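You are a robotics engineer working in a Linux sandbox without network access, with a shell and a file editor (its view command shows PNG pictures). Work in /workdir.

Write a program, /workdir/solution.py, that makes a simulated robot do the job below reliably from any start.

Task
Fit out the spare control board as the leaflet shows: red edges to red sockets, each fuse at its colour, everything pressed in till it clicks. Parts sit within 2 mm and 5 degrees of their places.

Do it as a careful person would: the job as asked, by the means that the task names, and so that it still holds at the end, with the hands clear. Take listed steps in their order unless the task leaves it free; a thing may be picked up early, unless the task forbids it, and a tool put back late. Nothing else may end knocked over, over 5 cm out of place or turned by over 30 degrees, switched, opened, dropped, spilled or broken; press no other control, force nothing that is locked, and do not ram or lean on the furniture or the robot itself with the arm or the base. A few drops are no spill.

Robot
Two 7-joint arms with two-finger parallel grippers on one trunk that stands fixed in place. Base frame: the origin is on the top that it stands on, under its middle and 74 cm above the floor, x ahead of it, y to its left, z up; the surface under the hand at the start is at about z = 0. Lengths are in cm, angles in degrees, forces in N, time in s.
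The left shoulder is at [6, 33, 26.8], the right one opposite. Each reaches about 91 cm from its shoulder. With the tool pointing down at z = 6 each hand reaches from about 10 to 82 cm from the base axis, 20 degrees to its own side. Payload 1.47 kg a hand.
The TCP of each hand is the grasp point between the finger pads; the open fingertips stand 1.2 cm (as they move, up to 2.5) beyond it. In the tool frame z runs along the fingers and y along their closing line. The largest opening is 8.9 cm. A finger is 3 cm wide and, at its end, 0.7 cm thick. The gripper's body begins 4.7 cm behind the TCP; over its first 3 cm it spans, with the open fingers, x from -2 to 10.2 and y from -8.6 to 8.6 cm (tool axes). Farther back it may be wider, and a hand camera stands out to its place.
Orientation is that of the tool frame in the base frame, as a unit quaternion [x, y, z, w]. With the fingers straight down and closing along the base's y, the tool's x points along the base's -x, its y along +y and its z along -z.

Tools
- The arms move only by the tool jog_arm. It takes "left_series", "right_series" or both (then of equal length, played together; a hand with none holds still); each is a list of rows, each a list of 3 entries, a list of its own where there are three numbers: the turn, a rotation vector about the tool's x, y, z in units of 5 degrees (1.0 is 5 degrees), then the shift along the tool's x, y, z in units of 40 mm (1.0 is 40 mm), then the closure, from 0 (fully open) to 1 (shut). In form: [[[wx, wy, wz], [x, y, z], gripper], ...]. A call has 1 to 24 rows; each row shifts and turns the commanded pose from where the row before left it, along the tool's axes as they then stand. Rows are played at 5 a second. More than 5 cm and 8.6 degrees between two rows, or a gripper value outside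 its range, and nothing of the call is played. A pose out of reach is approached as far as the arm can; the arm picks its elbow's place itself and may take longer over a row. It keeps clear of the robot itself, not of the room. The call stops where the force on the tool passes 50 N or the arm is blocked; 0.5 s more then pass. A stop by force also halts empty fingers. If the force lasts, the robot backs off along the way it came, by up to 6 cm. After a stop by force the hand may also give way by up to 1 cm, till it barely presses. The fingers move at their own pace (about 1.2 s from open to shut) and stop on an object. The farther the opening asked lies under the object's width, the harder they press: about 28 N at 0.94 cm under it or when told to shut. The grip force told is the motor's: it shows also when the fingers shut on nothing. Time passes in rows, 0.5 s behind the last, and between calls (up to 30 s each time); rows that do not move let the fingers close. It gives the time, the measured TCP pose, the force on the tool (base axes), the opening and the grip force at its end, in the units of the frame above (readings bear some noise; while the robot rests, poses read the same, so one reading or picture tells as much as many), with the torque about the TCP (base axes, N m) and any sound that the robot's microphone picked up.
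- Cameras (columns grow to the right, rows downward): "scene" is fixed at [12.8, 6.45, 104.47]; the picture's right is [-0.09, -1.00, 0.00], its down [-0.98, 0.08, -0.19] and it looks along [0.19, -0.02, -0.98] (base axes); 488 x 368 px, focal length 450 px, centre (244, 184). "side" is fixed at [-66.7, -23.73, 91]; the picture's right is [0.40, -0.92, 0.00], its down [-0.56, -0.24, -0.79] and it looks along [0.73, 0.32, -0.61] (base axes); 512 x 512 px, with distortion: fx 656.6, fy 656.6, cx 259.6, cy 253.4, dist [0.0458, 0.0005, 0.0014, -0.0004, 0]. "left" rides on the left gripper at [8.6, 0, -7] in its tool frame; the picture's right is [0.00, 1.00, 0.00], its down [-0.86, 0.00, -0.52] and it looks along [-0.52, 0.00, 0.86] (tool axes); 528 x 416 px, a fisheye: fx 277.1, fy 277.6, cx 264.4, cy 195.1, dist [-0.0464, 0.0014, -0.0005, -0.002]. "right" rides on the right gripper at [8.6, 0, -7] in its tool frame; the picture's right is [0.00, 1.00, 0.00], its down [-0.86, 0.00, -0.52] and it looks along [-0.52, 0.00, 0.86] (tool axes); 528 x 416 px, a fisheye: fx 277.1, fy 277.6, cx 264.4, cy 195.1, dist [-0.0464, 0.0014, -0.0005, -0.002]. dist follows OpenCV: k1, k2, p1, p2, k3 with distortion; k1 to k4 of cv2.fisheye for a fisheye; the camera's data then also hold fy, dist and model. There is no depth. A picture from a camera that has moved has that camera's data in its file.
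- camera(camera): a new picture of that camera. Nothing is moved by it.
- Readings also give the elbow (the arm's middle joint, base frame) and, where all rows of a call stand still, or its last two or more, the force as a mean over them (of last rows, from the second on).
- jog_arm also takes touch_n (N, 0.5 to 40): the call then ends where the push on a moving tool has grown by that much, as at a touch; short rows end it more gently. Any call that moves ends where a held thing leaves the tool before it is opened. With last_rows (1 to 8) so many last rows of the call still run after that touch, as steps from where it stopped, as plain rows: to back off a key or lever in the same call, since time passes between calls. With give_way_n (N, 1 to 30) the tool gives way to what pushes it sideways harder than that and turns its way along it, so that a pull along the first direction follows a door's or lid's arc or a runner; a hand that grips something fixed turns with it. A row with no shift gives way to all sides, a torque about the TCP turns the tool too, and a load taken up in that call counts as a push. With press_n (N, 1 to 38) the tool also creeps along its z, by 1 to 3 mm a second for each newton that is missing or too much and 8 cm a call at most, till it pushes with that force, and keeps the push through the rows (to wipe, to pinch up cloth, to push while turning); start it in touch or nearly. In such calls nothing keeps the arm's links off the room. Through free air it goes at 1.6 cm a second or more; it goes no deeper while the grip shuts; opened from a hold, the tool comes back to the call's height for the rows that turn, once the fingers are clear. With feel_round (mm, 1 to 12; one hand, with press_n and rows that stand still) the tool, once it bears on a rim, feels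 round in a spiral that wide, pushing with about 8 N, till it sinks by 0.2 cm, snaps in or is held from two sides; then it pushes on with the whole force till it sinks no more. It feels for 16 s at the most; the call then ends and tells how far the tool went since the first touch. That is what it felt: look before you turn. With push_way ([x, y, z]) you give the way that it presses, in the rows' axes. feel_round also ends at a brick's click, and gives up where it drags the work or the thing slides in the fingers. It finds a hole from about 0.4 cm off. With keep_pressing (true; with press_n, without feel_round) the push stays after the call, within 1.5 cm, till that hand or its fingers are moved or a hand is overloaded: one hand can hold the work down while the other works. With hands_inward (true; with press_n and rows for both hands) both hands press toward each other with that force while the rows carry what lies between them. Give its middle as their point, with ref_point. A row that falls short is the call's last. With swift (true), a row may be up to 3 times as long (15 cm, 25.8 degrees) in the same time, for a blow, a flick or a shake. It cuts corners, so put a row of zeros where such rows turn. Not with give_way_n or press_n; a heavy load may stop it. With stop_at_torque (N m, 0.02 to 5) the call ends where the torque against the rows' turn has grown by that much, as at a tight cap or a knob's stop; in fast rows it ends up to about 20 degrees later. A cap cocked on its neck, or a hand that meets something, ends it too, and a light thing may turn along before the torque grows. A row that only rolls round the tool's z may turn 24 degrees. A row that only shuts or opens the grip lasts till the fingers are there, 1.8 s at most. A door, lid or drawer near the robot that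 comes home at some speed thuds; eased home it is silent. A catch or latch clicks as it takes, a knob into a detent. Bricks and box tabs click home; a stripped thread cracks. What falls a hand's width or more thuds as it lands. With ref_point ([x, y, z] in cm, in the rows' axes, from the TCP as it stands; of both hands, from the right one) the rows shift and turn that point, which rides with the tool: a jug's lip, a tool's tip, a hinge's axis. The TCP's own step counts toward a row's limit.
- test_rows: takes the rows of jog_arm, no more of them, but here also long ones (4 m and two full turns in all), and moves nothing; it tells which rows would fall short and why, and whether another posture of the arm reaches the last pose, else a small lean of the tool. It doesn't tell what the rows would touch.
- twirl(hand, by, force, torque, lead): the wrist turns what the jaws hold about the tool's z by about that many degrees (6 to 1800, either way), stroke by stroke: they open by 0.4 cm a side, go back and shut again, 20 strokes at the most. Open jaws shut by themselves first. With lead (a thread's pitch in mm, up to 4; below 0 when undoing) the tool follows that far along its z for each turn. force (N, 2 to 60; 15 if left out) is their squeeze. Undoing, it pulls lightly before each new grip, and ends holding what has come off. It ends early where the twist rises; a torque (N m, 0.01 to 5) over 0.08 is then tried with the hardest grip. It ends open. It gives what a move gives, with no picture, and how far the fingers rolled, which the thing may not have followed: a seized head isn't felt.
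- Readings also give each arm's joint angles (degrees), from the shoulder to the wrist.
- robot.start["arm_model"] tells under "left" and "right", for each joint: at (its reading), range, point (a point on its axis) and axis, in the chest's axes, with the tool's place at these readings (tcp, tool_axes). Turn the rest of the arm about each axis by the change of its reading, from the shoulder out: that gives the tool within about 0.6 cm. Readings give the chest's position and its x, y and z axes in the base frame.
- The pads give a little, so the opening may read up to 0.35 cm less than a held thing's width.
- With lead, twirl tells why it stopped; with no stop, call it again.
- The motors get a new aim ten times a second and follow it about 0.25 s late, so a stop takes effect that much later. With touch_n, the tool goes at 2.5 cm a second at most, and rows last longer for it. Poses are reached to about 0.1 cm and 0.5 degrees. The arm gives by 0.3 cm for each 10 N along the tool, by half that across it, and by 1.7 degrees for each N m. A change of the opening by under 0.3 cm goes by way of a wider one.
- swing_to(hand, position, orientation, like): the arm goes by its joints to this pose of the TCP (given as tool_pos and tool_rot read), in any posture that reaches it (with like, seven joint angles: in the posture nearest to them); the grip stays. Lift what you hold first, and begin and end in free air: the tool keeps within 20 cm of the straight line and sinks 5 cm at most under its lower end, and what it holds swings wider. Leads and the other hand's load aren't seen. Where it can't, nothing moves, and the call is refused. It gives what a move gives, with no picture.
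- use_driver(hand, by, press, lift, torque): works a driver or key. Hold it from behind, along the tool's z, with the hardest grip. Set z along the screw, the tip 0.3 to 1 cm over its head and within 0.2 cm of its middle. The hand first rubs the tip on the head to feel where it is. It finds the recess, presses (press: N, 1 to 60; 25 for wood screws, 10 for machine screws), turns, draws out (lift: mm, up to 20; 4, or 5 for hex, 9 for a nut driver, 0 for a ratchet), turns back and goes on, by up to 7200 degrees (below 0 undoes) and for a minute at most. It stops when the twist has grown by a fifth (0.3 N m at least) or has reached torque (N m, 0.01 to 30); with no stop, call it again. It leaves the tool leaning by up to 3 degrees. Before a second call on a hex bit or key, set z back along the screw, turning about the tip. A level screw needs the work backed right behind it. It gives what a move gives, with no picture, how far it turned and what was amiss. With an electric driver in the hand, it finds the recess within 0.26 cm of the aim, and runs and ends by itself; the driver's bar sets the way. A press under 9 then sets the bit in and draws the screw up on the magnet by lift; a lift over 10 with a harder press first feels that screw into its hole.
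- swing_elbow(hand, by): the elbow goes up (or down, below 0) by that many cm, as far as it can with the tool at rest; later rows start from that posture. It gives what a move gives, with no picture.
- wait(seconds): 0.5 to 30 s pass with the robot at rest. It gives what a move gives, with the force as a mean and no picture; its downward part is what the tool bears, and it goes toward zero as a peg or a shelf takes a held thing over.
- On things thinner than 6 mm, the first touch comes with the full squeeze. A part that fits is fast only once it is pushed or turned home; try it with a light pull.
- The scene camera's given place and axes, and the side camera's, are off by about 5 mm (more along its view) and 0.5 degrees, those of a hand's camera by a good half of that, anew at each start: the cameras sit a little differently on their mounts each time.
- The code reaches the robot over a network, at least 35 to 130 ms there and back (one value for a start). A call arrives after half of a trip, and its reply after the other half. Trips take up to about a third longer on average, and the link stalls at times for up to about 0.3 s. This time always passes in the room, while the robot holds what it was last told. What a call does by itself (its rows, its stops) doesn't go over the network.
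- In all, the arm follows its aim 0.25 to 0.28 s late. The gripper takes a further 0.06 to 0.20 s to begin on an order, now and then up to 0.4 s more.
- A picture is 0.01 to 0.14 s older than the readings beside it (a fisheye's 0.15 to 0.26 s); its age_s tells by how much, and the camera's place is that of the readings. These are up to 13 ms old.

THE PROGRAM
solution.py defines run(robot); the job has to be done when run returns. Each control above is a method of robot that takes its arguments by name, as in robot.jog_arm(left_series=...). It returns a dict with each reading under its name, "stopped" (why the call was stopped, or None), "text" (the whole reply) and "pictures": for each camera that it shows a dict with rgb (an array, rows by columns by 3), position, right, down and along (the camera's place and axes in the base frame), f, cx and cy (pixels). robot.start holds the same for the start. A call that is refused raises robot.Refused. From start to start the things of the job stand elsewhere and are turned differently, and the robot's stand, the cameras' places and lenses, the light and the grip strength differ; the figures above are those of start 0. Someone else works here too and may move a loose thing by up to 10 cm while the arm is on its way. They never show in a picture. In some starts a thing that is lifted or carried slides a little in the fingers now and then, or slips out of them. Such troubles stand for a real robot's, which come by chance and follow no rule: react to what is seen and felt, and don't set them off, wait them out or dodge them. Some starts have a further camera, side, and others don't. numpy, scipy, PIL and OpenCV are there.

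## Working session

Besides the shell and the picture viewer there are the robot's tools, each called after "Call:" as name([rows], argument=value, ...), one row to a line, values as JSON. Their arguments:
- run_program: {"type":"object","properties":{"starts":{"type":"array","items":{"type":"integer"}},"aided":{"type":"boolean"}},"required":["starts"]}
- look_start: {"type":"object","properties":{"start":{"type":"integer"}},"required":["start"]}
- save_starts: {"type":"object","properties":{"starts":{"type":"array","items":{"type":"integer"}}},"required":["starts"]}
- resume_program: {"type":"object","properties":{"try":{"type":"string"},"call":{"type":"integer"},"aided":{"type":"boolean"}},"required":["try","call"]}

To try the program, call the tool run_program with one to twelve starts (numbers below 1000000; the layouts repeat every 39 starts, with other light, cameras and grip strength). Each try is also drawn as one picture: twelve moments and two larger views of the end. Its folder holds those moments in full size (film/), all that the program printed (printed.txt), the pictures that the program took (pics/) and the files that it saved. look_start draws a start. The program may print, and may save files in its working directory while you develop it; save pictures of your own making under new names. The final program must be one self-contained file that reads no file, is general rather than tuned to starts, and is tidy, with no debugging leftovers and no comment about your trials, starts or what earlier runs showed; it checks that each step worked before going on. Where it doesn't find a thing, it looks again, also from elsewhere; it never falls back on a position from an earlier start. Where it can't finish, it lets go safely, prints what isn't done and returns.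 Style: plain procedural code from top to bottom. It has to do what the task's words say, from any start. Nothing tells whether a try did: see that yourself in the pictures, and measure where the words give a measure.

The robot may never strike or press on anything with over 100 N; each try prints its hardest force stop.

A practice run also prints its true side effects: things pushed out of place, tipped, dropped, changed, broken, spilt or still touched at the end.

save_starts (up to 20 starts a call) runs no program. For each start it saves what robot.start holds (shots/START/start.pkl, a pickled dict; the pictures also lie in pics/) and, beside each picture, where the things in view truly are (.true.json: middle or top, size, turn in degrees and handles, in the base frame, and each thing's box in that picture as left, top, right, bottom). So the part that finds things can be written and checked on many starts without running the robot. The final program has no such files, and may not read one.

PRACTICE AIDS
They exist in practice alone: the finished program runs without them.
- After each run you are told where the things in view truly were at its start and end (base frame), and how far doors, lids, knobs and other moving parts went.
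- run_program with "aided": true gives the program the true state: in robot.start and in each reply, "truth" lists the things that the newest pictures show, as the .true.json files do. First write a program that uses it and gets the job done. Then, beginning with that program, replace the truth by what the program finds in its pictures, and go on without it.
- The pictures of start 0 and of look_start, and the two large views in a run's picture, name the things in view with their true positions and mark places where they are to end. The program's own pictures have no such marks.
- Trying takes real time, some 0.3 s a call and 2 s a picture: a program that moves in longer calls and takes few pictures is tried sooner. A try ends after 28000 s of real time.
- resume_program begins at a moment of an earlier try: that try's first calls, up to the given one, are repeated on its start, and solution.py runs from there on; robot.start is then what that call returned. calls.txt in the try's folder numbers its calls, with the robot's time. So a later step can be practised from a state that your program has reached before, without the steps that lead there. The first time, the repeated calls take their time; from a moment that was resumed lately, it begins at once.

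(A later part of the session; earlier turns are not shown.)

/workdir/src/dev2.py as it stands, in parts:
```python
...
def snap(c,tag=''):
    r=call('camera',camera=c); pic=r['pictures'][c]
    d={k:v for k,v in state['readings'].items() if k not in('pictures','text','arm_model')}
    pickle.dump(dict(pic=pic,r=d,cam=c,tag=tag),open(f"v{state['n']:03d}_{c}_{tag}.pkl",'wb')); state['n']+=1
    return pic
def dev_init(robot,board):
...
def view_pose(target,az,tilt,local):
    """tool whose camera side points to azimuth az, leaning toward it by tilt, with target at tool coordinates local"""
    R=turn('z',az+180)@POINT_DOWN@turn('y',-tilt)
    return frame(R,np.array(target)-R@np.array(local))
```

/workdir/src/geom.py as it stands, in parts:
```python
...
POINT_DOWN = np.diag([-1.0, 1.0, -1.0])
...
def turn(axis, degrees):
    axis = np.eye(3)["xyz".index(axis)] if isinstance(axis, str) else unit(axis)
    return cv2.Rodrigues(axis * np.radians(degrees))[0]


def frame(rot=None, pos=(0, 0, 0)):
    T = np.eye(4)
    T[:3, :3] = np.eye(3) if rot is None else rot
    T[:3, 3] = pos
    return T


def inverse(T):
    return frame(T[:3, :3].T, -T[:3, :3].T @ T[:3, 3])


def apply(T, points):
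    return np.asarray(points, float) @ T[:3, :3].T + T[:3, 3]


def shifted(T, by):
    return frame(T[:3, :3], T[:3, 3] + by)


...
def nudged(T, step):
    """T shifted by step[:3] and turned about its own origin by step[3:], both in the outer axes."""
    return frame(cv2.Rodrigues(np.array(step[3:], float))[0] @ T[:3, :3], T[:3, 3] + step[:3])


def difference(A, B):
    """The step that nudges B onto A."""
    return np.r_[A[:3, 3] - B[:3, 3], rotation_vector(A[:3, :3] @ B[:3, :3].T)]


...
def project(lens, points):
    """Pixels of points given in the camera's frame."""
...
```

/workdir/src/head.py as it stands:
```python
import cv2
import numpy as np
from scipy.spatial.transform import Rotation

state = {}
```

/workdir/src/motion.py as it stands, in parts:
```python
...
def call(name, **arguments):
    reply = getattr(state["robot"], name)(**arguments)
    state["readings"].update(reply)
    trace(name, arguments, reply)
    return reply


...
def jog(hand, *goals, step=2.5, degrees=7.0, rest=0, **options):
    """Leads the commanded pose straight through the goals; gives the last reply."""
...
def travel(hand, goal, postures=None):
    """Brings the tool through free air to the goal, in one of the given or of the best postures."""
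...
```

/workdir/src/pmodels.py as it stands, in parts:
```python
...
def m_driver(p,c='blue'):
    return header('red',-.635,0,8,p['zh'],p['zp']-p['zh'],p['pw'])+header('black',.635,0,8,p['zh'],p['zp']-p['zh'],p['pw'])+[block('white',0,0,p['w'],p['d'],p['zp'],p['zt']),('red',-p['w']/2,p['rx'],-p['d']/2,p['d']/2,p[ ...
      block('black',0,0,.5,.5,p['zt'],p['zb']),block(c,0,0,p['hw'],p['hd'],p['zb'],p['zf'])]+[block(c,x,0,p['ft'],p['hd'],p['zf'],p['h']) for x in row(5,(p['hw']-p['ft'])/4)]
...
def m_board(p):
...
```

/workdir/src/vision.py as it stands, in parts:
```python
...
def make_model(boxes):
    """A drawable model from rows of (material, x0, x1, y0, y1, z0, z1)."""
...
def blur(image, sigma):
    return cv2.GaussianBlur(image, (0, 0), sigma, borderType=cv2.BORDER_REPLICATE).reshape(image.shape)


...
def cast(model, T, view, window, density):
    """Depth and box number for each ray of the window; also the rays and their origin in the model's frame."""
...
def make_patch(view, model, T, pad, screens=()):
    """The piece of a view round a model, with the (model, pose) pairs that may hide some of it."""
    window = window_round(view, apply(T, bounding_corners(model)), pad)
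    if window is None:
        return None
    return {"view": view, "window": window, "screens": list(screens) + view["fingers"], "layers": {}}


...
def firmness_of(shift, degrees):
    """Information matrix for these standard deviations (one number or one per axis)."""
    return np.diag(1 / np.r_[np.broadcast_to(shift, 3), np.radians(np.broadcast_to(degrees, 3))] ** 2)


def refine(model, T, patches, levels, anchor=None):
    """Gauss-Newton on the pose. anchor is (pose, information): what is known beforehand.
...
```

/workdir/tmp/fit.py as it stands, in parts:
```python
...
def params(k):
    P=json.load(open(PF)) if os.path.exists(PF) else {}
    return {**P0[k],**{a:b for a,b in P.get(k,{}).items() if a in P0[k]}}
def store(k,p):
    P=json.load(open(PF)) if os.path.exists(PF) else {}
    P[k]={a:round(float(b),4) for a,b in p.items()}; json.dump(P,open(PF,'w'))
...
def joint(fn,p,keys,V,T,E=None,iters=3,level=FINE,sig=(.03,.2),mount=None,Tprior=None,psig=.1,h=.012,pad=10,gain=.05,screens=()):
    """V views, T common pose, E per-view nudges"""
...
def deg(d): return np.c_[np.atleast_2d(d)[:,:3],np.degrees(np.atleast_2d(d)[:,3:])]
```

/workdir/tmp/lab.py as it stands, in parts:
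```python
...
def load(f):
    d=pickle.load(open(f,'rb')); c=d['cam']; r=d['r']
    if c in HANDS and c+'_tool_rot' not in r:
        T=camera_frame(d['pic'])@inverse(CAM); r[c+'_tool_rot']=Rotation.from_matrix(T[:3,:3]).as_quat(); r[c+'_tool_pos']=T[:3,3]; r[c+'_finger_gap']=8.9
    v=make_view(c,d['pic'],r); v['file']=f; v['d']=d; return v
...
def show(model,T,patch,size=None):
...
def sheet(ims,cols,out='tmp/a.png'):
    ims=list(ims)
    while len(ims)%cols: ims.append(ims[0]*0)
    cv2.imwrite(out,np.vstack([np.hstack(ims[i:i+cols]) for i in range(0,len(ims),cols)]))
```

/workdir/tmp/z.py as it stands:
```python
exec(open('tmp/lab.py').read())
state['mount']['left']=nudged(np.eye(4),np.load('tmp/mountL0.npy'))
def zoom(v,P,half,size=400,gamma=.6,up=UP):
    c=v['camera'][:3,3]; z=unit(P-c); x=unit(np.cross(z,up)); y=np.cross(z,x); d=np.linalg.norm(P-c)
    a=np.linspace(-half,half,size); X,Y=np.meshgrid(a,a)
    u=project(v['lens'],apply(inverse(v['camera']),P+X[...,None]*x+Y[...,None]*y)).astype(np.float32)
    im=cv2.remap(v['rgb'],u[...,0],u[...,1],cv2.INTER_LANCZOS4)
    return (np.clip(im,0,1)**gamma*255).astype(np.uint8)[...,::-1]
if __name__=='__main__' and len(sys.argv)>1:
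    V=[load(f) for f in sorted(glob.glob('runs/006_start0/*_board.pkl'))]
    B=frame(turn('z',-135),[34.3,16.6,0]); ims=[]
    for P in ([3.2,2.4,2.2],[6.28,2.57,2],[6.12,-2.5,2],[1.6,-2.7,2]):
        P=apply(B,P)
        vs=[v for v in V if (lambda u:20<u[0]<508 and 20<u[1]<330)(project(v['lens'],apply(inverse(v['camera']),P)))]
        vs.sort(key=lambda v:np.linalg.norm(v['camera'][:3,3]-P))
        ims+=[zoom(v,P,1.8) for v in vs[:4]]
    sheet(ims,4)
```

```bash
cd /workdir && cat > tmp/f3.py <<'E'
exec(open('tmp/fit.py').read())
from scipy.optimize import least_squares
T,E,state['mount']=pickle.load(open('tmp/board.pkl','rb'))
V=[load(f) for f in sorted(glob.glob('runs/006_start0/*_board.pkl'))]
p=params('board'); m=make_model(m_board(p)); res=.025
X,Y=np.meshgrid(np.arange(-8.6,8.6,res),np.arange(5.6,-5.6,-res)); P=np.dstack([X,Y,0*X+p['z']])
O=[];M=[]
for v,e in zip(V,E):
    Ti=nudged(T,e); u=project(v['lens'],apply(inverse(v['camera'])@Ti,P)).astype(np.float32)
    im=cv2.remap(v['rgb'],u[...,0],u[...,1],cv2.INTER_CUBIC)[...,0]
    d,n,al,o=cast(m,Ti,v,(0,0,528,416),1); z=o[2]+al[2]*d
    ok=cv2.erode(((z<p['z']+.06)*v['usable']*(v['rgb'].sum(2)>.03)).astype(np.uint8),np.ones((5,5)))
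    M.append(cv2.remap(ok,u[...,0],u[...,1],cv2.INTER_NEAREST)>0); a=blur(im,1.5); O.append(a-blur(a,6))
O=np.array(O);M=np.array(M)
mean=(O*M).sum(0)/(M.sum(0)+.01)
cv2.imwrite('tmp/a.png',cv2.resize(np.clip(128+mean*500,0,255),None,fx=2,fy=2))
pts=cv2.goodFeaturesToTrack(mean.astype(np.float32),70,.05,22,blockSize=15)[:,0].astype(int)
obs=[];w=12;s=7
for j,(x,y) in enumerate(pts):
    if min(x,y)<w+s or x>X.shape[1]-w-s-1 or y>X.shape[0]-w-s-1: continue
    for i,v in enumerate(V):
        if not M[i,y-w:y+w+1,x-w:x+w+1].all(): continue
        c=cv2.matchTemplate(O[i,y-w-s:y+w+s+1,x-w-s:x+w+s+1].astype(np.float32),mean[y-w:y+w+1,x-w:x+w+1].astype(np.float32),cv2.TM_CCOEFF_NORMED)
        b,a=np.unravel_index(c.argmax(),c.shape)
        if c.max()<.8 or not(0<a<2*s and 0<b<2*s): continue
        f=lambda l,c_,r:(l-r)/(2*(l-2*c_+r))
        q=P[y,x]+np.array([a-s+f(*c[b,a-1:a+2]),-(b-s+f(*c[b-1:b+2,a])),0])*res
        obs.append((i,j,*project(v['lens'],apply(inverse(v['camera'])@nudged(T,E[i]),q))))
obs=np.array(obs); I=obs[:,0].astype(int); Jn=obs[:,1].astype(int); print(len(obs),np.bincount(I))
P0_=apply(T,P[pts[:,1],pts[:,0]]); C=np.array([v['nominal'] for v in V]); n=len(V); k=len(pts); M0=state['mount']['left']
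def f(x,sv,sl,full=False):
    mt=M0@nudged(np.eye(4),x[:6]); L=dict(V[0]['lens']); L['f']=L['f']*(1+x[6:8]); L['centre']=L['centre']+x[8:10]*277; L['dist']=L['dist']+[x[10],x[11],0,0]
    Q=P0_+x[12:12+3*k].reshape(k,3); e=x[12+3*k:].reshape(n,6)
    Ci=np.array([inverse(c@mt@nudged(np.eye(4),a)) for c,a in zip(C,e)])
    r=project(L,np.einsum('nij,nj->ni',Ci[I,:3,:3],Q[Jn])+Ci[I,:3,3])-obs[:,2:]
    if full: return r,e,Q
    return np.r_[r.ravel()/.2,(e/np.r_[[sv]*3,[sv/8]*3]).ravel(),x[6:12]/sl,x[12:12+3*k]/.5]
for sv,sl in((1e-4,1e-6),(1e-4,.02),(.1,1e-6),(.1,.02)):
    r=least_squares(f,np.zeros(12+3*k+6*n),args=(sv,sl),loss='soft_l1',x_scale='jac',max_nfev=25)
    e,d,Q=f(r.x,sv,sl,True); print(sv,sl,'median px',np.median(np.hypot(*e.T)),'mount',deg(r.x[:6]),'lens',r.x[6:12],'z',np.median(Q[:,2]),Q[:,2].std())
    if sv>.01: print(deg(d))
E
python tmp/f3.py; grep -n "swing_to" runs/006_start0/log.txt | head -12
```

```text
262 [18 17 21 16 12 14 18 13 17  2 13 13  5 15  6 13  9 13 13 14]
0.0001 1e-06 median px 0.8378366108581796 mount [[-0.062  0.072 -0.11   0.082  0.256  0.101]] lens [ 0. -0.  0. -0. -0. -0.] z 1.4427726997103674 0.05501391179538728
0.0001 0.02 median px 0.7193947064577462 mount [[-0.052  0.037  0.074  1.264  0.406  0.082]] lens [-0.011 -0.019  0.003 -0.024 -0.003  0.003] z 1.4698407225075025 0.06470069179023864
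0.1 1e-06 median px 0.09252430158362446 mount [[ 0.007  0.019 -0.065  0.075  0.029 -0.109]] lens [ 0. -0.  0.  0. -0. -0.] z 1.399503974237498 0.022771272574756578
[[ 0.031  0.024  0.026 -0.034 -0.104  0.014]
 [-0.048 -0.007  0.012 -0.012  0.13  -0.124]
 [-0.011 -0.015  0.012  0.016  0.02  -0.187]
 [ 0.009 -0.016  0.053  0.047 -0.116 -0.098]
 [ 0.083  0.019 -0.052  0.074  0.088 -0.002]
 [-0.024 -0.032 -0.024  0.022  0.094  0.029]
 [-0.036  0.017  0.012 -0.075  0.16  -0.003]
 [ 0.074 -0.057 -0.064 -0.103 -0.205 -0.086]
 [ 0.003 -0.026  0.021  0.065  0.247  0.196]
 [ 0.014  0.005  0.031 -0.157  0.204 -0.071]
 [-0.038 -0.011  0.015  0.093  0.     0.041]
 [-0.029 -0.014  0.012 -0.063 -0.008  0.059]
 [-0.017  0.014  0.028  0.104  0.08   0.195]
 [ 0.014  0.082 -0.069 -0.087 -0.076 -0.029]
 [ 0.069  0.007 -0.001  0.294 -0.48   0.009]
 [ 0.03   0.079 -0.069 -0.121 -0.175  0.087]
 [-0.036 -0.023 -0.003  0.16  -0.031 -0.189]
 [-0.066  0.023  0.021 -0.158  0.051  0.059]
 [ 0.026 -0.016  0.019 -0.156 -0.13  -0.015]
 [-0.023 -0.028 -0.009  0.106  0.188  0.116]]
0.1 0.02 median px 0.0888861203673759 mount [[ 0.009  0.018 -0.066  0.339  0.238 -0.084]] lens [ 0.001 -0.     0.004 -0.005 -0.001  0.   ] z 1.396618435210014 0.021460775976060133
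[[ 0.043  0.023  0.027 -0.038 -0.162 -0.001]
 [-0.034 -0.     0.018  0.03   0.054 -0.132]
 [-0.006 -0.016  0.013  0.021 -0.018 -0.167]
 [ 0.006 -0.014  0.051  0.067 -0.124 -0.057]
 [ 0.093  0.013 -0.052  0.055  0.064 -0.009]
 [-0.005 -0.013 -0.025  0.106  0.026 -0.02 ]
 [-0.031  0.027  0.007 -0.046  0.138 -0.014]
 [ 0.062 -0.062 -0.062 -0.113 -0.156 -0.117]
 [ 0.004 -0.034  0.02   0.04   0.234  0.224]
 [ 0.014  0.007  0.031 -0.168  0.183 -0.035]
 [-0.042 -0.028  0.014  0.002  0.003  0.087]
 [-0.031 -0.016  0.015 -0.073  0.009  0.054]
 [-0.022  0.007  0.028  0.043  0.089  0.253]
 [ 0.017  0.086 -0.063 -0.076 -0.045 -0.116]
 [ 0.055  0.014  0.005  0.343 -0.371  0.023]
 [ 0.024  0.086 -0.075 -0.088 -0.147  0.003]
 [-0.043 -0.024 -0.006  0.153  0.006 -0.195]
 [-0.076  0.02   0.019 -0.164  0.094  0.053]
 [ 0.027 -0.013  0.016 -0.119 -0.13  -0.011]
 [-0.037 -0.034 -0.011  0.053  0.233  0.193]]
1:swing_to right t 1.9 [22.02, -27.97, 29.99] q [19.6, -64.8, -1.1, 149.9, -1.0, 94.9, -161.1] dq [-0.18  0.08  0.15 -0.01  0.14 -0.06 -0.25] gap 8.89 0.0 F [-0.2, -0.2, 0.2]   real 1
2:swing_to left t 8.0 [37.84, 20.16, 7.5] q [29.1, -7.4, -7.4, 154.0, -1.6, 33.5, -111.9] dq [-1.66  0.06  1.63 -0.03  0.53  0.14 -0.48] gap 8.91 0.1 F [0.3, -1.2, -0.4]   real 5
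3:swing_to left t 10.3 [34.26, 18.59, 14.04] q [34.5, -9.7, 4.9, 142.6, -20.1, 65.0, -39.1] dq [-1.91  0.1   1.83 -0.12  0.46  0.01 -0.17] gap 8.91 0.0 F [0.0, 0.4, -0.1]   real 8
4:swing_to left t 11.3 [34.3, 18.57, 9.02] q [33.7, -2.9, 5.0, 145.1, -22.8, 56.6, -35.4] dq [-2.31  0.37  2.27 -0.37  0.36  0.3  -0.22] gap 8.91 0.1 F [-0.1, 0.5, -0.4]   real 9
5:swing_to left t 12.6 [30.82, 20.13, 7.52] q [29.0, -20.6, -2.0, 166.1, -0.8, 34.5, -17.1] dq [ 0.53  0.05 -0.84 -0.17 -0.07  0.13 -0.08] gap 8.91 0.1 F [0.6, 0.0, 0.2]   real 11
6:swing_to left t 14.2 [32.29, 16.61, 9.06] q [25.6, 0.5, -0.6, 140.1, 11.7, 62.7, 17.7] dq [ 1.4  -0.17 -1.47  0.14  0.1  -0.05  0.1 ] gap 8.91 0.0 F [0.1, 0.4, 0.0]   real 13
7:swing_to left t 16.2 [30.75, 13.06, 12.55] q [21.9, -21.4, 17.5, 155.5, 8.8, 45.5, 77.1] dq [-0.19  0.08  0.17 -0.28 -0.05  0.35  0.08] gap 8.91 0.2 F [0.2, -0.2, 0.0]   real 17
8:swing_to left t 17.2 [30.76, 13.12, 7.46] q [20.8, -12.7, 19.2, 158.7, 7.5, 33.8, 78.3] dq [-0.71  0.13  0.66 -0.16  0.17  0.26 -0.19] gap 8.91 0.1 F [0.1, 0.1, 0.0]   real 18
9:swing_to left t 18.8 [34.26, 14.62, 9.06] q [31.1, -14.9, -6.2, 161.3, 45.3, 30.3, 75.8] dq [-0.14 -0.17  0.17  0.15  0.25  0.   -0.31] gap 8.91 0.1 F [0.7, 0.0, -0.1]   real 21
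10:swing_to left t 21.5 [37.82, 13.07, 7.48] q [-51.3, -15.9, 85.6, 146.8, 26.8, 37.3, 147.4] dq [ 0.24 -0.67 -0.06  0.13  1.2  -0.02 -0.7 ] gap 8.91 0.1 F [-0.7, -0.1, -0.9]   real 24
11:swing_to left t 23.7 [43.87, 5.17, 16.45] q [15.9, -7.3, 26.9, 146.9, 76.8, 6.8, 123.4] dq [-0.11 -0.06  0.01  0.05 -1.05  0.25  0.98] gap 8.91 0.0 F [0.0, -0.9, -0.8]   real 27
12:swing_to left t 25.8 [36.27, 16.63, 9.09] q [48.0, 1.0, 3.8, 147.2, 127.6, -24.8, 98.8] dq [-35.32  -0.42  35.63   0.3   -1.31  -0.6    1.36] gap 8.91 0.0 F [0.3, 0.2, 0.0]   real 28[ WARN:0@1.369] global loadsave.cpp:1063 imwrite_ Unsupported depth image for selected encoder is fallbacked to CV_8U.
```

View /workdir/tmp/a.png

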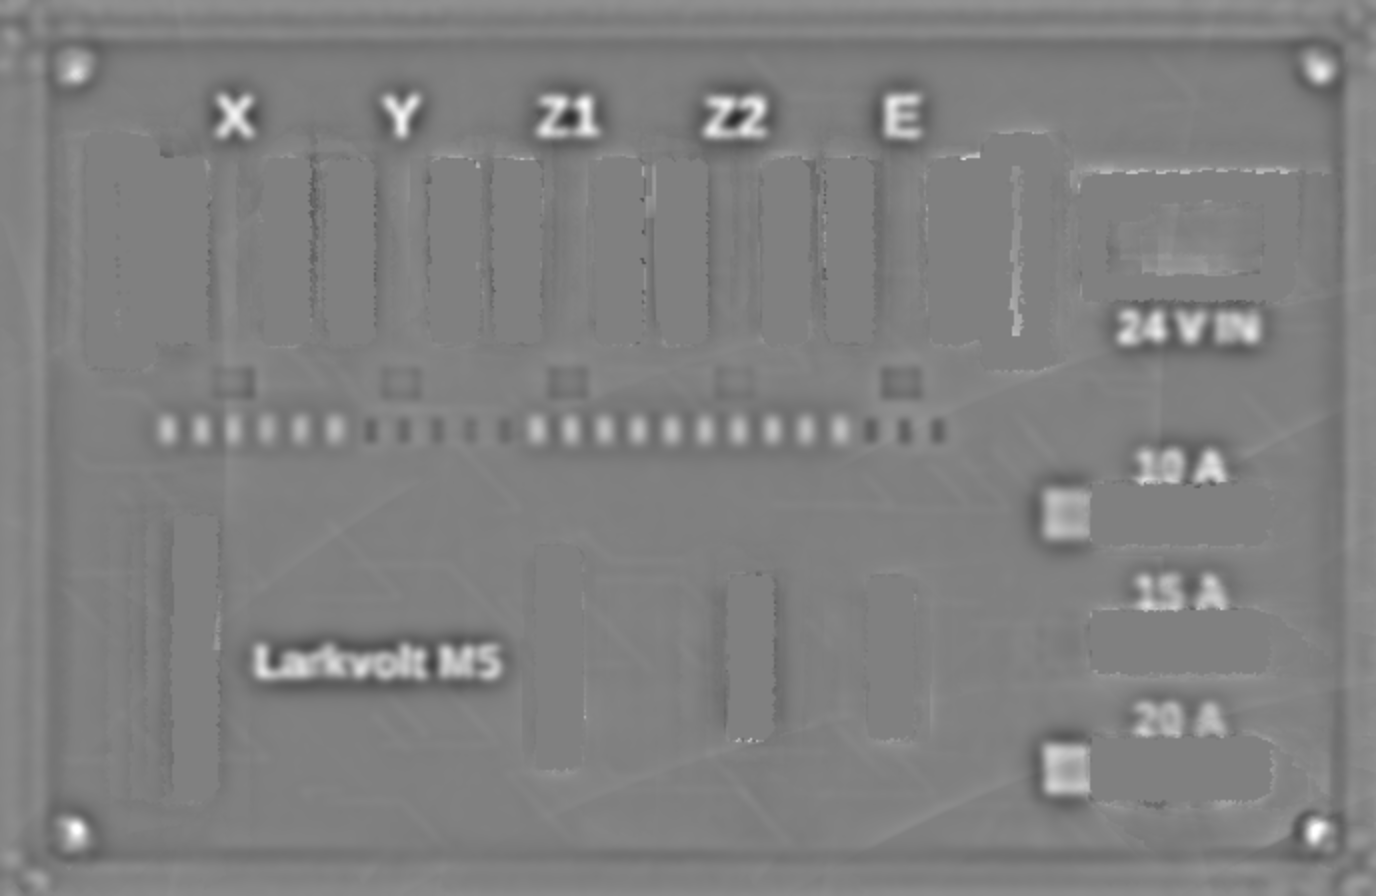

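```bash
cd /workdir && cat > src/e5.py <<'E'
def run(robot):
    dev_init(robot,(34.3,16.6,-135))
    travel('right',frame(POINT_DOWN,[22,-28,30]))
    h='left'
    P=view_pose([34.3,16.6,1.5],-135+270,0,(5,0,5))
    travel(h,P); snap(h,'swing'); call('wait',seconds=1); snap(h,'waited')
    for d in ([3,0,0],[-3,0,0],[0,3,0],[0,-3,0],[0,0,3]):
        jog(h,shifted(P,d),P,step=1.5); snap(h,'back'); 
        if d[0]: call('wait',seconds=1); snap(h,'waited')
    for d in ([.1,0,0],[.2,0,0],[.3,0,0],[.2,0,0],[.1,0,0],[0,0,0],[0,.1,0],[0,.2,0],[0,.3,0],[0,.2,0],[0,.1,0],[0,0,0]):
        jog(h,shifted(P,d),rest=1); snap(h,'small')
    for d in ([0,0,-1],[0,0,-2],[0,0,-3],[3,0,-3],[3,3,-3],[-3,3,-3],[-3,-3,-3],[0,0,0]):
        jog(h,shifted(P,d),rest=2); snap(h,'far')
    for a in (-30,-60,-90,-120,-180,0):
        jog(h,nudged(P,[0,0,0,0,0,np.radians(a)]),rest=2); snap(h,'yaw')
E
cat src/head.py src/geom.py src/arm.py src/motion.py src/dev2.py src/e5.py > solution.py
```

```text
(no output)
```

Call:
run_program(starts=[0], aided=true)

```text
start 0: the program ran to its end; ended at 58 s after 72 calls; force stops 1, the hardest at 50 N; side effects: none; picture: runs/007_start0/film.png
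truly, at the start (base frame, cm): axis driver middle [43.5, 8.3, 1.1], turned -58.0 degrees; axis driver middle [45.8, 23.6, 1.7], turned 96.0 degrees; axis driver middle [39.4, 32.9, 1.1], turned -125.0 degrees; axis driver middle [22.0, 18.4, 1.1], turned 117.0 degrees; extruder driver middle [56.2, 22.2, 1.1], turned -82.0 degrees; blade fuse middle [23.9, -17.9, 0.3], turned -15.0 degrees; blade fuse middle [20.1, -19.7, 0.3], turned -130.0 degrees; blade fuse middle [21.9, -5.1, 0.7], turned 121.0 degrees; host module middle [37.6, -0.4, 1.0], turned 65.0 degrees; radio module middle [19.8, 25.8, 0.7], turned 1.0 degrees; terminal block middle [29.8, -5.8, 1.1], turned -139.0 degrees; fan bridge middle [30.7, 37.0, 2.0], turned -116.0 degrees; driver holder middle [51.3, 30.1, 0.7], turned -135.0 degrees; leaflet middle [56.1, -5.2, 13.3], turned -135.0 degrees; module holder middle [20.0, 0.9, 0.7], turned -142.0 degrees
truly, at the end (base frame, cm): axis driver middle [43.5, 8.3, 1.1], turned -58.0 degrees; axis driver middle [45.8, 23.6, 1.7], turned 96.0 degrees; axis driver middle [39.4, 32.9, 1.1], turned -125.0 degrees; axis driver middle [22.0, 18.4, 1.1], turned 117.0 degrees; extruder driver middle [56.2, 22.2, 1.1], turned -82.0 degrees; blade fuse middle [23.9, -17.9, 0.3], turned -15.0 degrees; blade fuse middle [20.1, -19.7, 0.3], turned -130.0 degrees; blade fuse middle [21.9, -5.1, 0.7], turned 121.0 degrees; host module middle [37.6, -0.4, 1.0], turned 65.0 degrees; radio module middle [19.8, 25.8, 0.7], turned 1.0 degrees; terminal block middle [29.8, -5.8, 1.1], turned -139.0 degrees; fan bridge middle [30.7, 37.0, 2.0], turned -116.0 degrees; module holder middle [20.0, 0.9, 0.7], turned -142.0 degrees; driver holder middle [51.3, 30.1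, 0.7], turned -135.0 degrees; leaflet middle [56.1, -5.2, 13.3], turned -135.0 degrees
```

```bash
cd /workdir && cut -c1-220 runs/007_start0/log.txt | tail -16; cat > tmp/f4.py <<'E'
exec(open('tmp/fit.py').read())
T,E,state['mount']=pickle.load(open('tmp/board.pkl','rb'))
V=[load(f) for f in sorted(glob.glob('runs/007_start0/v*.pkl'))]
p=params('board'); m=make_model(m_board(p)); Tl=T
for v in V:
    Ti,res,H=refine(m,Tl,[make_patch(v,m,T,10)],[(MEDIUM,2),(FINE,4)]); Tl=Ti
    print(v['d']['tag'].ljust(7),v['tool'][:3,3],deg(difference(Ti,T))[0],v['d']['pic']['age_s'],np.array(v['d']['r']['left_joint angles']))
E
python tmp/f4.py
```

```text
jog_arm left t 29.0 [37.78, 13.06, 6.44] q [-57.3, -35.6, 91.8, 144.2, 51.6, 48.0, 129.7] dq  gap 8.91 0.1 F [0.5, 0.0, -0.1]   real 50
jog_arm left t 30.3 [37.77, 13.12, 5.43] q [-59.7, -35.4, 94.9, 144.4, 53.0, 46.3, 128.9] dq  gap 8.91 0.0 F [0.2, 0.4, 0.8]   real 52
jog_arm left t 31.5 [37.81, 13.15, 4.49] q [-62.0, -35.5, 97.8, 144.4, 54.4, 45.0, 128.0] dq  gap 8.91 0.1 F [-0.2, 0.7, -0.8]   real 54
jog_arm left t 32.8 [37.8, 13.14, 3.54] q [-64.1, -36.0, 100.8, 144.3, 56.0, 43.7, 127.4] dq  gap 8.92 0.0 F [-1.0, 0.8, 4.0]   real 56
jog_arm left t 34.3 [40.89, 13.08, 3.44] q [-73.1, -37.8, 105.4, 138.8, 56.0, 45.4, 125.1] dq  gap 8.89 0.1 F [1.2, 0.2, 0.1]   real 59
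jog_arm left t 35.7 [40.83, 15.99, 3.44] q [-73.7, -36.5, 103.4, 141.7, 56.0, 44.3, 121.3] dq  gap 8.89 0.2 F [-0.2, -0.5, -0.1]   real 62
jog_arm left t 37.4 [35.09, 16.08, 3.55] q [-55.0, -34.2, 93.0, 152.1, 57.4, 41.5, 124.3] dq  gap 8.89 0.3 F [2.5, -1.3, 3.1]   real 64
jog_arm left t 38.8 [34.76, 12.76, 3.68] q [-54.5, -35.4, 95.7, 148.8, 57.2, 43.5, 129.2] dq  gap 8.89 0.7 F [1.2, -0.5, 1.8] stopped in row 4 (left hand): the force on the tool passed its limit at 50 N (the readings are
jog_arm left t 40.3 [37.85, 13.11, 6.36] q [-57.8, -35.9, 92.2, 144.1, 52.0, 48.1, 129.3] dq  gap 8.89 0.1 F [0.2, 0.8, -0.1]   real 70
jog_arm left t 42.4 [37.85, 13.11, 6.37] q [-57.9, -29.0, 92.7, 145.0, 45.1, 43.2, 103.9] dq  gap 8.89 0.1 F [0.1, 0.7, 0.1]   real 73
jog_arm left t 44.4 [37.83, 13.11, 6.41] q [-57.9, -22.0, 92.7, 146.0, 36.6, 39.0, 80.3] dq  gap 8.89 0.1 F [-0.1, -0.5, 0.3]   real 76
jog_arm left t 46.5 [37.86, 13.08, 6.42] q [-58.4, -14.9, 92.8, 146.8, 26.5, 35.5, 57.5] dq  gap 8.89 0.0 F [0.5, -0.3, 0.4]   real 79
jog_arm left t 48.6 [37.81, 13.09, 6.37] q [-58.4, -8.1, 92.0, 147.8, 14.9, 32.7, 35.9] dq  gap 8.89 0.0 F [0.0, -1.3, -0.7]   real 82
jog_arm left t 51.4 [37.78, 13.1, 6.4] q [-58.1, 9.5, 88.4, 147.7, -18.0, 33.3, 0.5] dq  gap 8.89 0.1 F [-0.4, 0.4, 1.0]   real 86
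jog_arm left t 56.9 [37.82, 12.95, 6.37] q [-57.6, -35.0, 92.3, 144.1, 51.0, 47.3, 116.6] dq  gap 8.89 0.0 F [1.1, 0.5, -0.2]   real 92
jog_arm left t 58.3 [37.78, 13.03, 6.42] q [-57.4, -38.0, 91.7, 143.9, 53.6, 49.6, 128.5] dq  gap 8.89 0.0 F [0.2, 0.2, 1.1]   real 93
swing   [37.83 13.03  6.49] [-0.035 -0.044  0.061 -0.043  0.358 -0.04 ] 0.205 [-57.6 -36.6  91.8 143.8  52.1  48.8 129.5]
waited  [37.84 13.07  6.47] [-0.033 -0.003  0.053  0.109  0.418 -0.001] 0.212 [-57.6 -36.5  91.8 143.9  52.2  48.7 129.4]
back    [37.69 13.08  6.56] [-0.066  0.054  0.051  0.161  0.446  0.062] 0.193 [-56.7 -36.4  91.2 144.4  52.1  48.5 129.6]
waited  [37.69 13.08  6.54] [-0.023 -0.002  0.044  0.171  0.439  0.021] 0.201 [-56.9 -36.4  91.3 144.3  52.1  48.6 129.6]
back    [37.73 13.04  6.41] [ 0.058 -0.016  0.045  0.074  0.224  0.034] 0.205 [-57.4 -36.2  91.9 144.1  51.9  48.4 129.7]
waited  [37.73 13.06  6.43] [-0.03  -0.004  0.054  0.171  0.434  0.029] 0.189 [-57.3 -36.2  91.8 144.2  52.   48.3 129.7]
back    [37.83 13.18  6.4 ] [-0.06  -0.037  0.046  0.072  0.372 -0.025] 0.193 [-57.6 -35.9  91.9 144.2  51.9  48.1 129.4]
back    [37.89 13.14  6.56] [0.001 0.061 0.1   0.12  0.363 0.035] 0.22 [-57.4 -35.8  91.5 144.2  51.8  48.3 129.3]
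back    [37.75 13.09  6.57] [-0.031  0.035 -0.034  0.182  0.354 -0.011] 0.191 [-57.  -35.6  91.4 144.3  51.5  48.2 129.8]
small   [37.92 13.08  6.51] [-0.027  0.     0.066  0.096  0.463 -0.016] 0.218 [-57.8 -35.6  91.9 144.   51.5  48.1 129.7]
small   [38.04 13.08  6.48] [-0.028 -0.005  0.069  0.12   0.469 -0.013] 0.211 [-58.1 -35.6  92.1 143.8  51.5  48.1 129.6]
small   [38.14 13.05  6.49] [-0.011  0.02   0.046  0.129  0.393 -0.01 ] 0.205 [-58.4 -35.6  92.3 143.6  51.5  48.1 129.6]
small   [38.05 13.08  6.49] [-0.053  0.006  0.035  0.096  0.458 -0.022] 0.219 [-58.1 -35.6  92.1 143.8  51.5  48.1 129.6]
small   [37.96 13.07  6.5 ] [-0.024  0.037  0.064  0.098  0.44   0.001] 0.19 [-57.8 -35.6  92.  144.   51.5  48.  129.7]
small   [37.84 13.09  6.59] [-0.038  0.032  0.048  0.112  0.471 -0.005] 0.193 [-57.2 -35.6  91.5 144.1  51.4  48.2 129.8]
small   [37.84 13.09  6.59] [-0.039  0.006  0.052  0.11   0.442 -0.006] 0.197 [-57.3 -35.6  91.5 144.1  51.4  48.2 129.8]
small   [37.84 13.31  6.47] [-0.014 -0.006  0.048  0.103  0.36  -0.016] 0.201 [-57.5 -35.5  91.6 144.3  51.5  47.9 129.4]
small   [37.85 13.3   6.47] [-0.018  0.004  0.052  0.094  0.399 -0.015] 0.195 [-57.5 -35.5  91.6 144.3  51.5  47.9 129.4]
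small   [37.77 13.32  6.49] [-0.018  0.022  0.044  0.106  0.386  0.001] 0.199 [-57.2 -35.5  91.4 144.5  51.6  47.9 129.5]
small   [37.74 13.21  6.49] [-0.02   0.002  0.049  0.121  0.403 -0.001] 0.192 [-57.2 -35.6  91.5 144.4  51.6  48.  129.6]
small   [37.78 13.06  6.44] [-0.022  0.031  0.044  0.197  0.352  0.038] 0.219 [-57.3 -35.6  91.8 144.2  51.6  48.  129.7]
far     [37.77 13.12  5.43] [-0.01   0.014  0.035  0.069  0.305  0.009] 0.19 [-59.7 -35.4  94.9 144.4  53.   46.3 128.9]
far     [37.81 13.15  4.49] [-0.034  0.019 -0.002  0.07   0.294  0.023] 0.217 [-62.  -35.5  97.8 144.4  54.4  45.  128. ]
far     [37.8  13.14  3.54] [0.003 0.004 0.025 0.099 0.197 0.027] 0.221 [-64.1 -36.  100.8 144.3  56.   43.7 127.4]
far     [40.89 13.08  3.44] [0.029 0.023 0.014 0.058 0.122 0.048] 0.192 [-73.1 -37.8 105.4 138.8  56.   45.4 125.1]
far     [40.83 15.99  3.44] [ 0.001  0.045  0.025  0.149  0.266 -0.01 ] 0.219 [-73.7 -36.5 103.4 141.7  56.   44.3 121.3]
far     [35.09 16.08  3.55] [-0.052  0.004  0.002 -0.116  0.097 -0.087] 0.21 [-55.  -34.2  93.  152.1  57.4  41.5 124.3]
far     [34.76 12.76  3.68] [-0.037 -0.002 -0.01   0.016  0.308  0.019] 0.22 [-54.5 -35.4  95.7 148.8  57.2  43.5 129.2]
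far     [37.85 13.11  6.36] [-0.04   0.01   0.05   0.166  0.428 -0.014] 0.214 [-57.8 -35.9  92.2 144.1  52.   48.1 129.3]
yaw     [37.85 13.11  6.37] [0.002 0.06  0.083 0.401 0.355 0.023] 0.195 [-57.9 -29.   92.7 145.   45.1  43.2 103.9]
yaw     [37.83 13.11  6.41] [0.045 0.065 0.059 0.165 0.398 0.008] 0.2 [-57.9 -22.   92.7 146.   36.6  39.   80.3]
yaw     [37.86 13.08  6.42] [0.078 0.05  0.074 0.01  0.541 0.042] 0.204 [-58.4 -14.9  92.8 146.8  26.5  35.5  57.5]
yaw     [37.81 13.09  6.37] [0.124 0.04  0.061 0.035 0.406 0.061] 0.218 [-58.4  -8.1  92.  147.8  14.9  32.7  35.9]
yaw     [37.78 13.1   6.4 ] [ 0.195 -0.047  0.113  0.445  0.406 -0.028] 0.189 [-58.1   9.5  88.4 147.7 -18.   33.3   0.5]
yaw     [37.78 13.03  6.42] [-0.026  0.009  0.045  0.151  0.389 -0.036] 0.209 [-57.4 -38.   91.7 143.9  53.6  49.6 128.5]
```

```bash
cd /workdir
cat > tmp/z2.py <<'E'
exec(open('tmp/fit.py').read())
T,E,state['mount']=pickle.load(open('tmp/board.pkl','rb'))
W={'driver':(39.4,32.9,1.1,1.7),'terminal':(29.8,-5.8,1.1,1.9),'fuse':(23.9,-17.9,.3,1.5),'radio':(19.8,25.8,.7,2),'host':(37.6,-.4,1,3.8),'fan':(30.7,37,2,6.5),'extruder':(56.2,22.2,1.1,1.7),'fusey':(21.9,-5.1,.7,1.5)}
ims=[]
for k in sys.argv[1:]:
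    ims+=[zoom(load(f),np.array(W[k][:3]),W[k][3],size=320) for f in sorted(glob.glob(f'runs/006_start0/*_{k}.pkl'))]
sheet(ims,5)
E
python tmp/z2.py driver terminal fuse radio host
```

```text
(no output)
```

View /workdir/tmp/a.png

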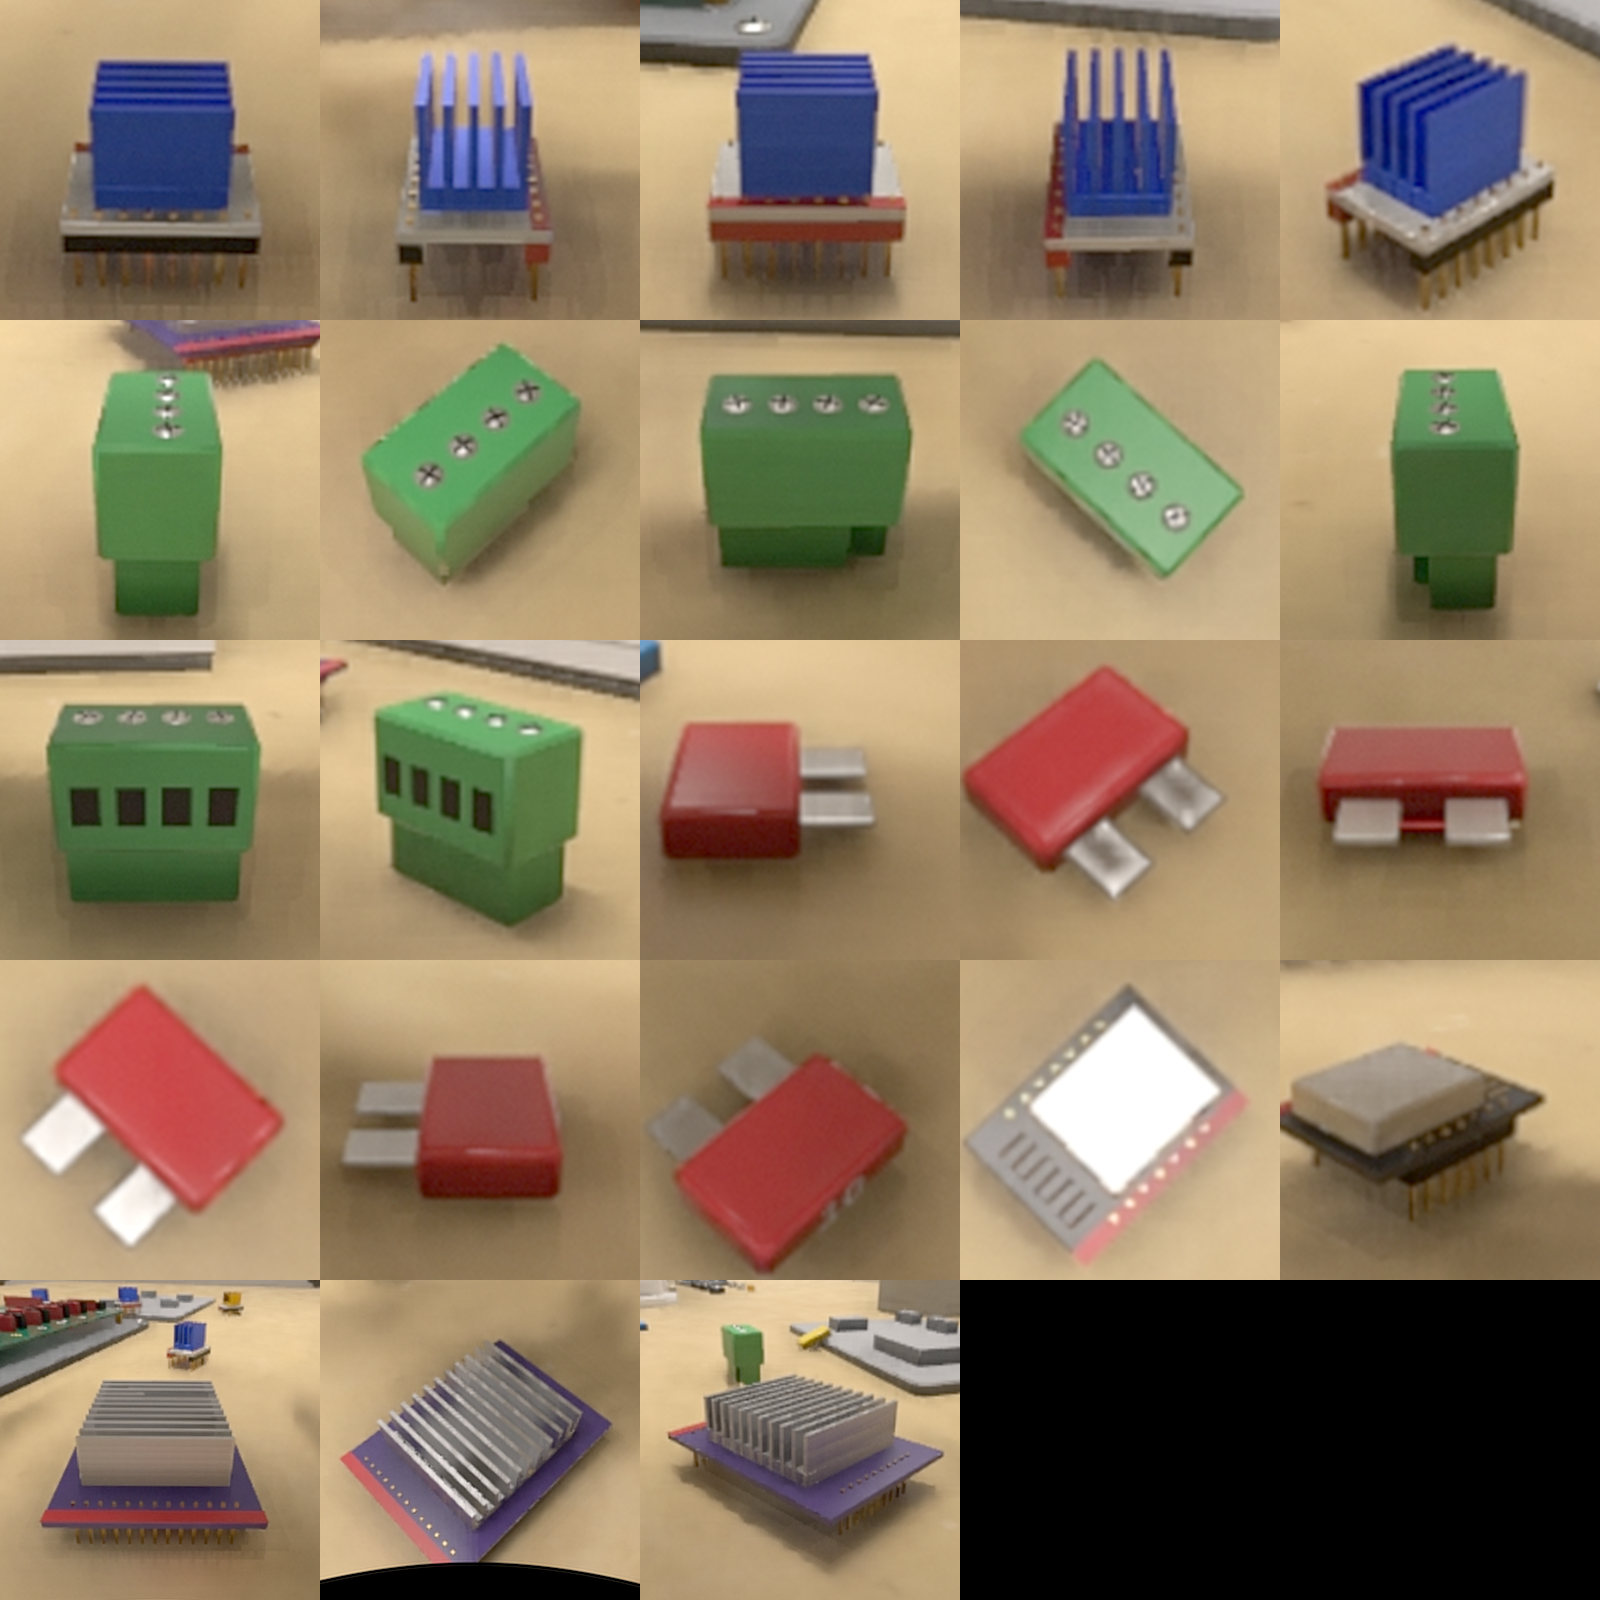

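```bash
cd /workdir && cat > tmp/f5.py <<'E'
exec(open('tmp/fit.py').read())
T,E,state['mount']=pickle.load(open('tmp/board.pkl','rb'))
flat=firmness_of([5,5,.02],[.1,.1,50])
def stand(x,y,a): return frame(turn('z',a),[x,y,0])
FU=frame(turn('z',-15)@turn('x',float(os.environ.get('FX',90))),[23.9,-17.9,.25])@frame(None,[0,0,-.9])
W={'driver':('driver',m_driver,stand(39.4,32.9,-125),()),'extruder':('driver',lambda p:m_driver(p,'gold'),stand(56.2,22.2,-82),()),'terminal':('terminal',m_terminal,stand(29.8,-5.8,-139),()),
 'fuse':('fuse',m_fuse,FU,()),'radio':('radio',m_radio,stand(19.8,25.8,1),()),'host':('host',m_host,stand(37.6,-.4,65),()),'fan':('fan',m_fan,stand(30.7,37,-116),()),
 'dholder':('dholder',m_dholder,stand(51.3,30.1,-135),()),'mholder':('mholder',m_mholder,stand(20,.9,-142),())}
ims=[]
for tag in sys.argv[2:]:
    k,fn,T0,fixed=W[tag]; p=params(k); V=[load(f) for f in sorted(glob.glob(f'runs/006_start0/*_{tag}.pkl'))]
    mt='right' if V[0]['name']=='right' else None
    _,T,E=joint(fn,p,[],V,T0,None,3,ROUGH,sig=(.06,.2),Tprior=(T0,flat),gain=.3,mount=mt)
    _,T,E=joint(fn,p,[],V,T,E,3,MEDIUM,sig=(.06,.2),Tprior=(T0,flat),gain=.3,mount=mt)
    if int(sys.argv[1]):
        keys=[a for a in p if a not in('pw_',)]
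        p,T,E=joint(fn,p,keys,V,T,E,2,MEDIUM,sig=(.06,.2),Tprior=(T0,flat),h=.025,gain=.3,mount=mt)
        p,T,E=joint(fn,p,keys,V,T,E,int(sys.argv[1]),FINE,sig=(.06,.2),Tprior=(T0,flat),gain=.3,mount=mt); store(k,p)
    print(tag,deg(difference(T,T0)),'E rms',deg(E).std(0)); m=make_model(fn(p))
    for v,e in list(zip(V,E))[:4]: ims.append(show(m,nudged(T,e),make_patch(v,m,nudged(T,e),8),200))
sheet(ims,3)
E
python tmp/f5.py 4 driver terminal fuse radio host 2>&1 | grep -v "^[0-9] cost"
```

```text
zh=0.621(+0.02,0.019) zp=0.851(+0.00,0.015) zt=0.999(-0.01,0.014) pw=0.040(-0.02,0.010) w=1.480(-0.04,0.021) d=1.962(-0.07,0.024) rx=-0.536(-0.02,0.026) zb=0.998(-0.10,0.013) zf=1.300(-0.00,0.017) hw=1.074(-0.03,0.008) hd=1.350(-0.05,0.009) ft=0.100(+0.01,0.006) h=2.152(-0.05,0.009)
zh=0.609(-0.01,0.005) zp=0.840(-0.01,0.004) zt=0.998(-0.00,0.003) pw=0.021(-0.02,0.004) w=1.473(-0.01,0.006) d=1.985(+0.02,0.006) rx=-0.546(-0.01,0.006) zb=1.000(+0.00,0.004) zf=1.276(-0.02,0.005) hw=1.074(+0.00,0.002) hd=1.361(+0.01,0.003) ft=0.093(-0.01,0.002) h=2.158(+0.01,0.003)
driver [[-0.024 -0.036 -0.039  0.061  0.033 -0.2  ]] E rms [0.046 0.026 0.014 0.116 0.151 0.094]
w=2.198(-0.10,0.011) d=1.232(-0.07,0.007) z=0.955(+0.05,0.024) h=2.249(-0.05,0.007) pw=2.019(+0.02,0.030) pd=0.952(+0.00,0.023) nx=-0.523(+0.03,0.082) ny=0.159(-0.04,0.064) hw=0.309(+0.01,0.029) h0=1.126(-0.07,0.029) h1=1.611(-0.04,0.024) pitch=0.498(-0.01,0.009) sy=0.138(-0.01,0.010) sw=0.290(+0.02,0.011)
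w=2.210(+0.01,0.004) d=1.236(+0.00,0.003) z=0.944(-0.01,0.008) h=2.247(-0.00,0.002) pw=2.054(+0.03,0.011) pd=0.937(-0.01,0.009) nx=-0.522(+0.00,0.035) ny=0.169(+0.01,0.026) hw=0.324(+0.01,0.007) h0=1.093(-0.03,0.008) h1=1.595(-0.02,0.007) pitch=0.496(-0.00,0.003) sy=0.123(-0.01,0.003) sw=0.269(-0.02,0.003)
terminal [[-0.     0.066 -0.043  0.065 -0.043 -0.079]] E rms [0.08  0.077 0.095 0.09  0.053 0.082]
w=1.852(-0.05,0.022) t=0.518(+0.02,0.018) z=0.636(-0.01,0.012) h=1.813(+0.01,0.020) bx=0.466(+0.00,0.008) bw=0.511(-0.01,0.011) bt=0.085(+0.01,0.015)
w=1.879(+0.03,0.007) t=0.472(-0.05,0.006) z=0.632(-0.00,0.004) h=1.827(+0.01,0.007) bx=0.476(+0.01,0.002) bw=0.498(-0.01,0.003) bt=0.072(-0.01,0.004)
fuse [[-0.185  0.033  0.004 -0.062 -0.015  3.746]] E rms [0.034 0.044 0.056 0.057 0.076 0.059]
hx=0.918(+0.02,0.031) hy=-0.019(-0.02,0.038) zh=0.579(-0.02,0.048) zp=0.856(+0.01,0.025) zt=1.006(-0.00,0.023) w=2.079(-0.02,0.031) d=2.795(-0.01,0.028) rx=-0.783(+0.02,0.029) cy=-0.334(+0.02,0.020) cw=1.451(-0.05,0.016) cd=1.718(+0.02,0.018) h=1.428(+0.03,0.019)
hx=0.911(-0.01,0.011) hy=-0.002(+0.02,0.016) zh=0.598(+0.02,0.017) zp=0.841(-0.02,0.010) zt=0.977(-0.03,0.007) w=2.095(+0.02,0.010) d=2.812(+0.02,0.010) rx=-0.811(-0.03,0.009) cy=-0.307(+0.03,0.004) cw=1.425(-0.03,0.005) cd=1.739(+0.02,0.004) h=1.421(-0.01,0.006)
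radio [[-0.127 -0.049  0.    -0.002 -0.012  0.773]] E rms [0.014 0.015 0.039 0.015 0.005 0.017]
hx=2.228(-0.07,0.028) zh=0.600(+0.00,0.100) zp=0.885(+0.04,0.014) zt=0.991(-0.02,0.010) w=5.412(-0.09,0.020) d=3.952(-0.05,0.012) rx=-2.380(+0.07,0.011) cx=-0.010(-0.01,0.006) hw=3.304(+0.00,0.008) hd=2.977(-0.02,0.011) zb=1.066(-0.03,0.017) zf=1.305(+0.00,0.017) ft=0.072(-0.03,0.005) h=2.086(-0.01,0.007)
hx=2.202(-0.03,0.011) zh=0.600(+0.00,0.100) zp=0.871(-0.01,0.005) zt=1.011(+0.02,0.003) w=5.362(-0.05,0.006) d=3.892(-0.06,0.005) rx=-2.378(+0.00,0.004) cx=-0.007(+0.00,0.002) hw=3.316(+0.01,0.002) hd=2.936(-0.04,0.004) zb=1.030(-0.04,0.005) zf=1.304(-0.00,0.004) ft=0.090(+0.02,0.001) h=2.092(+0.01,0.002)
host [[-0.005  0.026 -0.025 -0.117  0.094 -0.579]] E rms [0.035 0.053 0.065 0.214 0.141 0.115]
```

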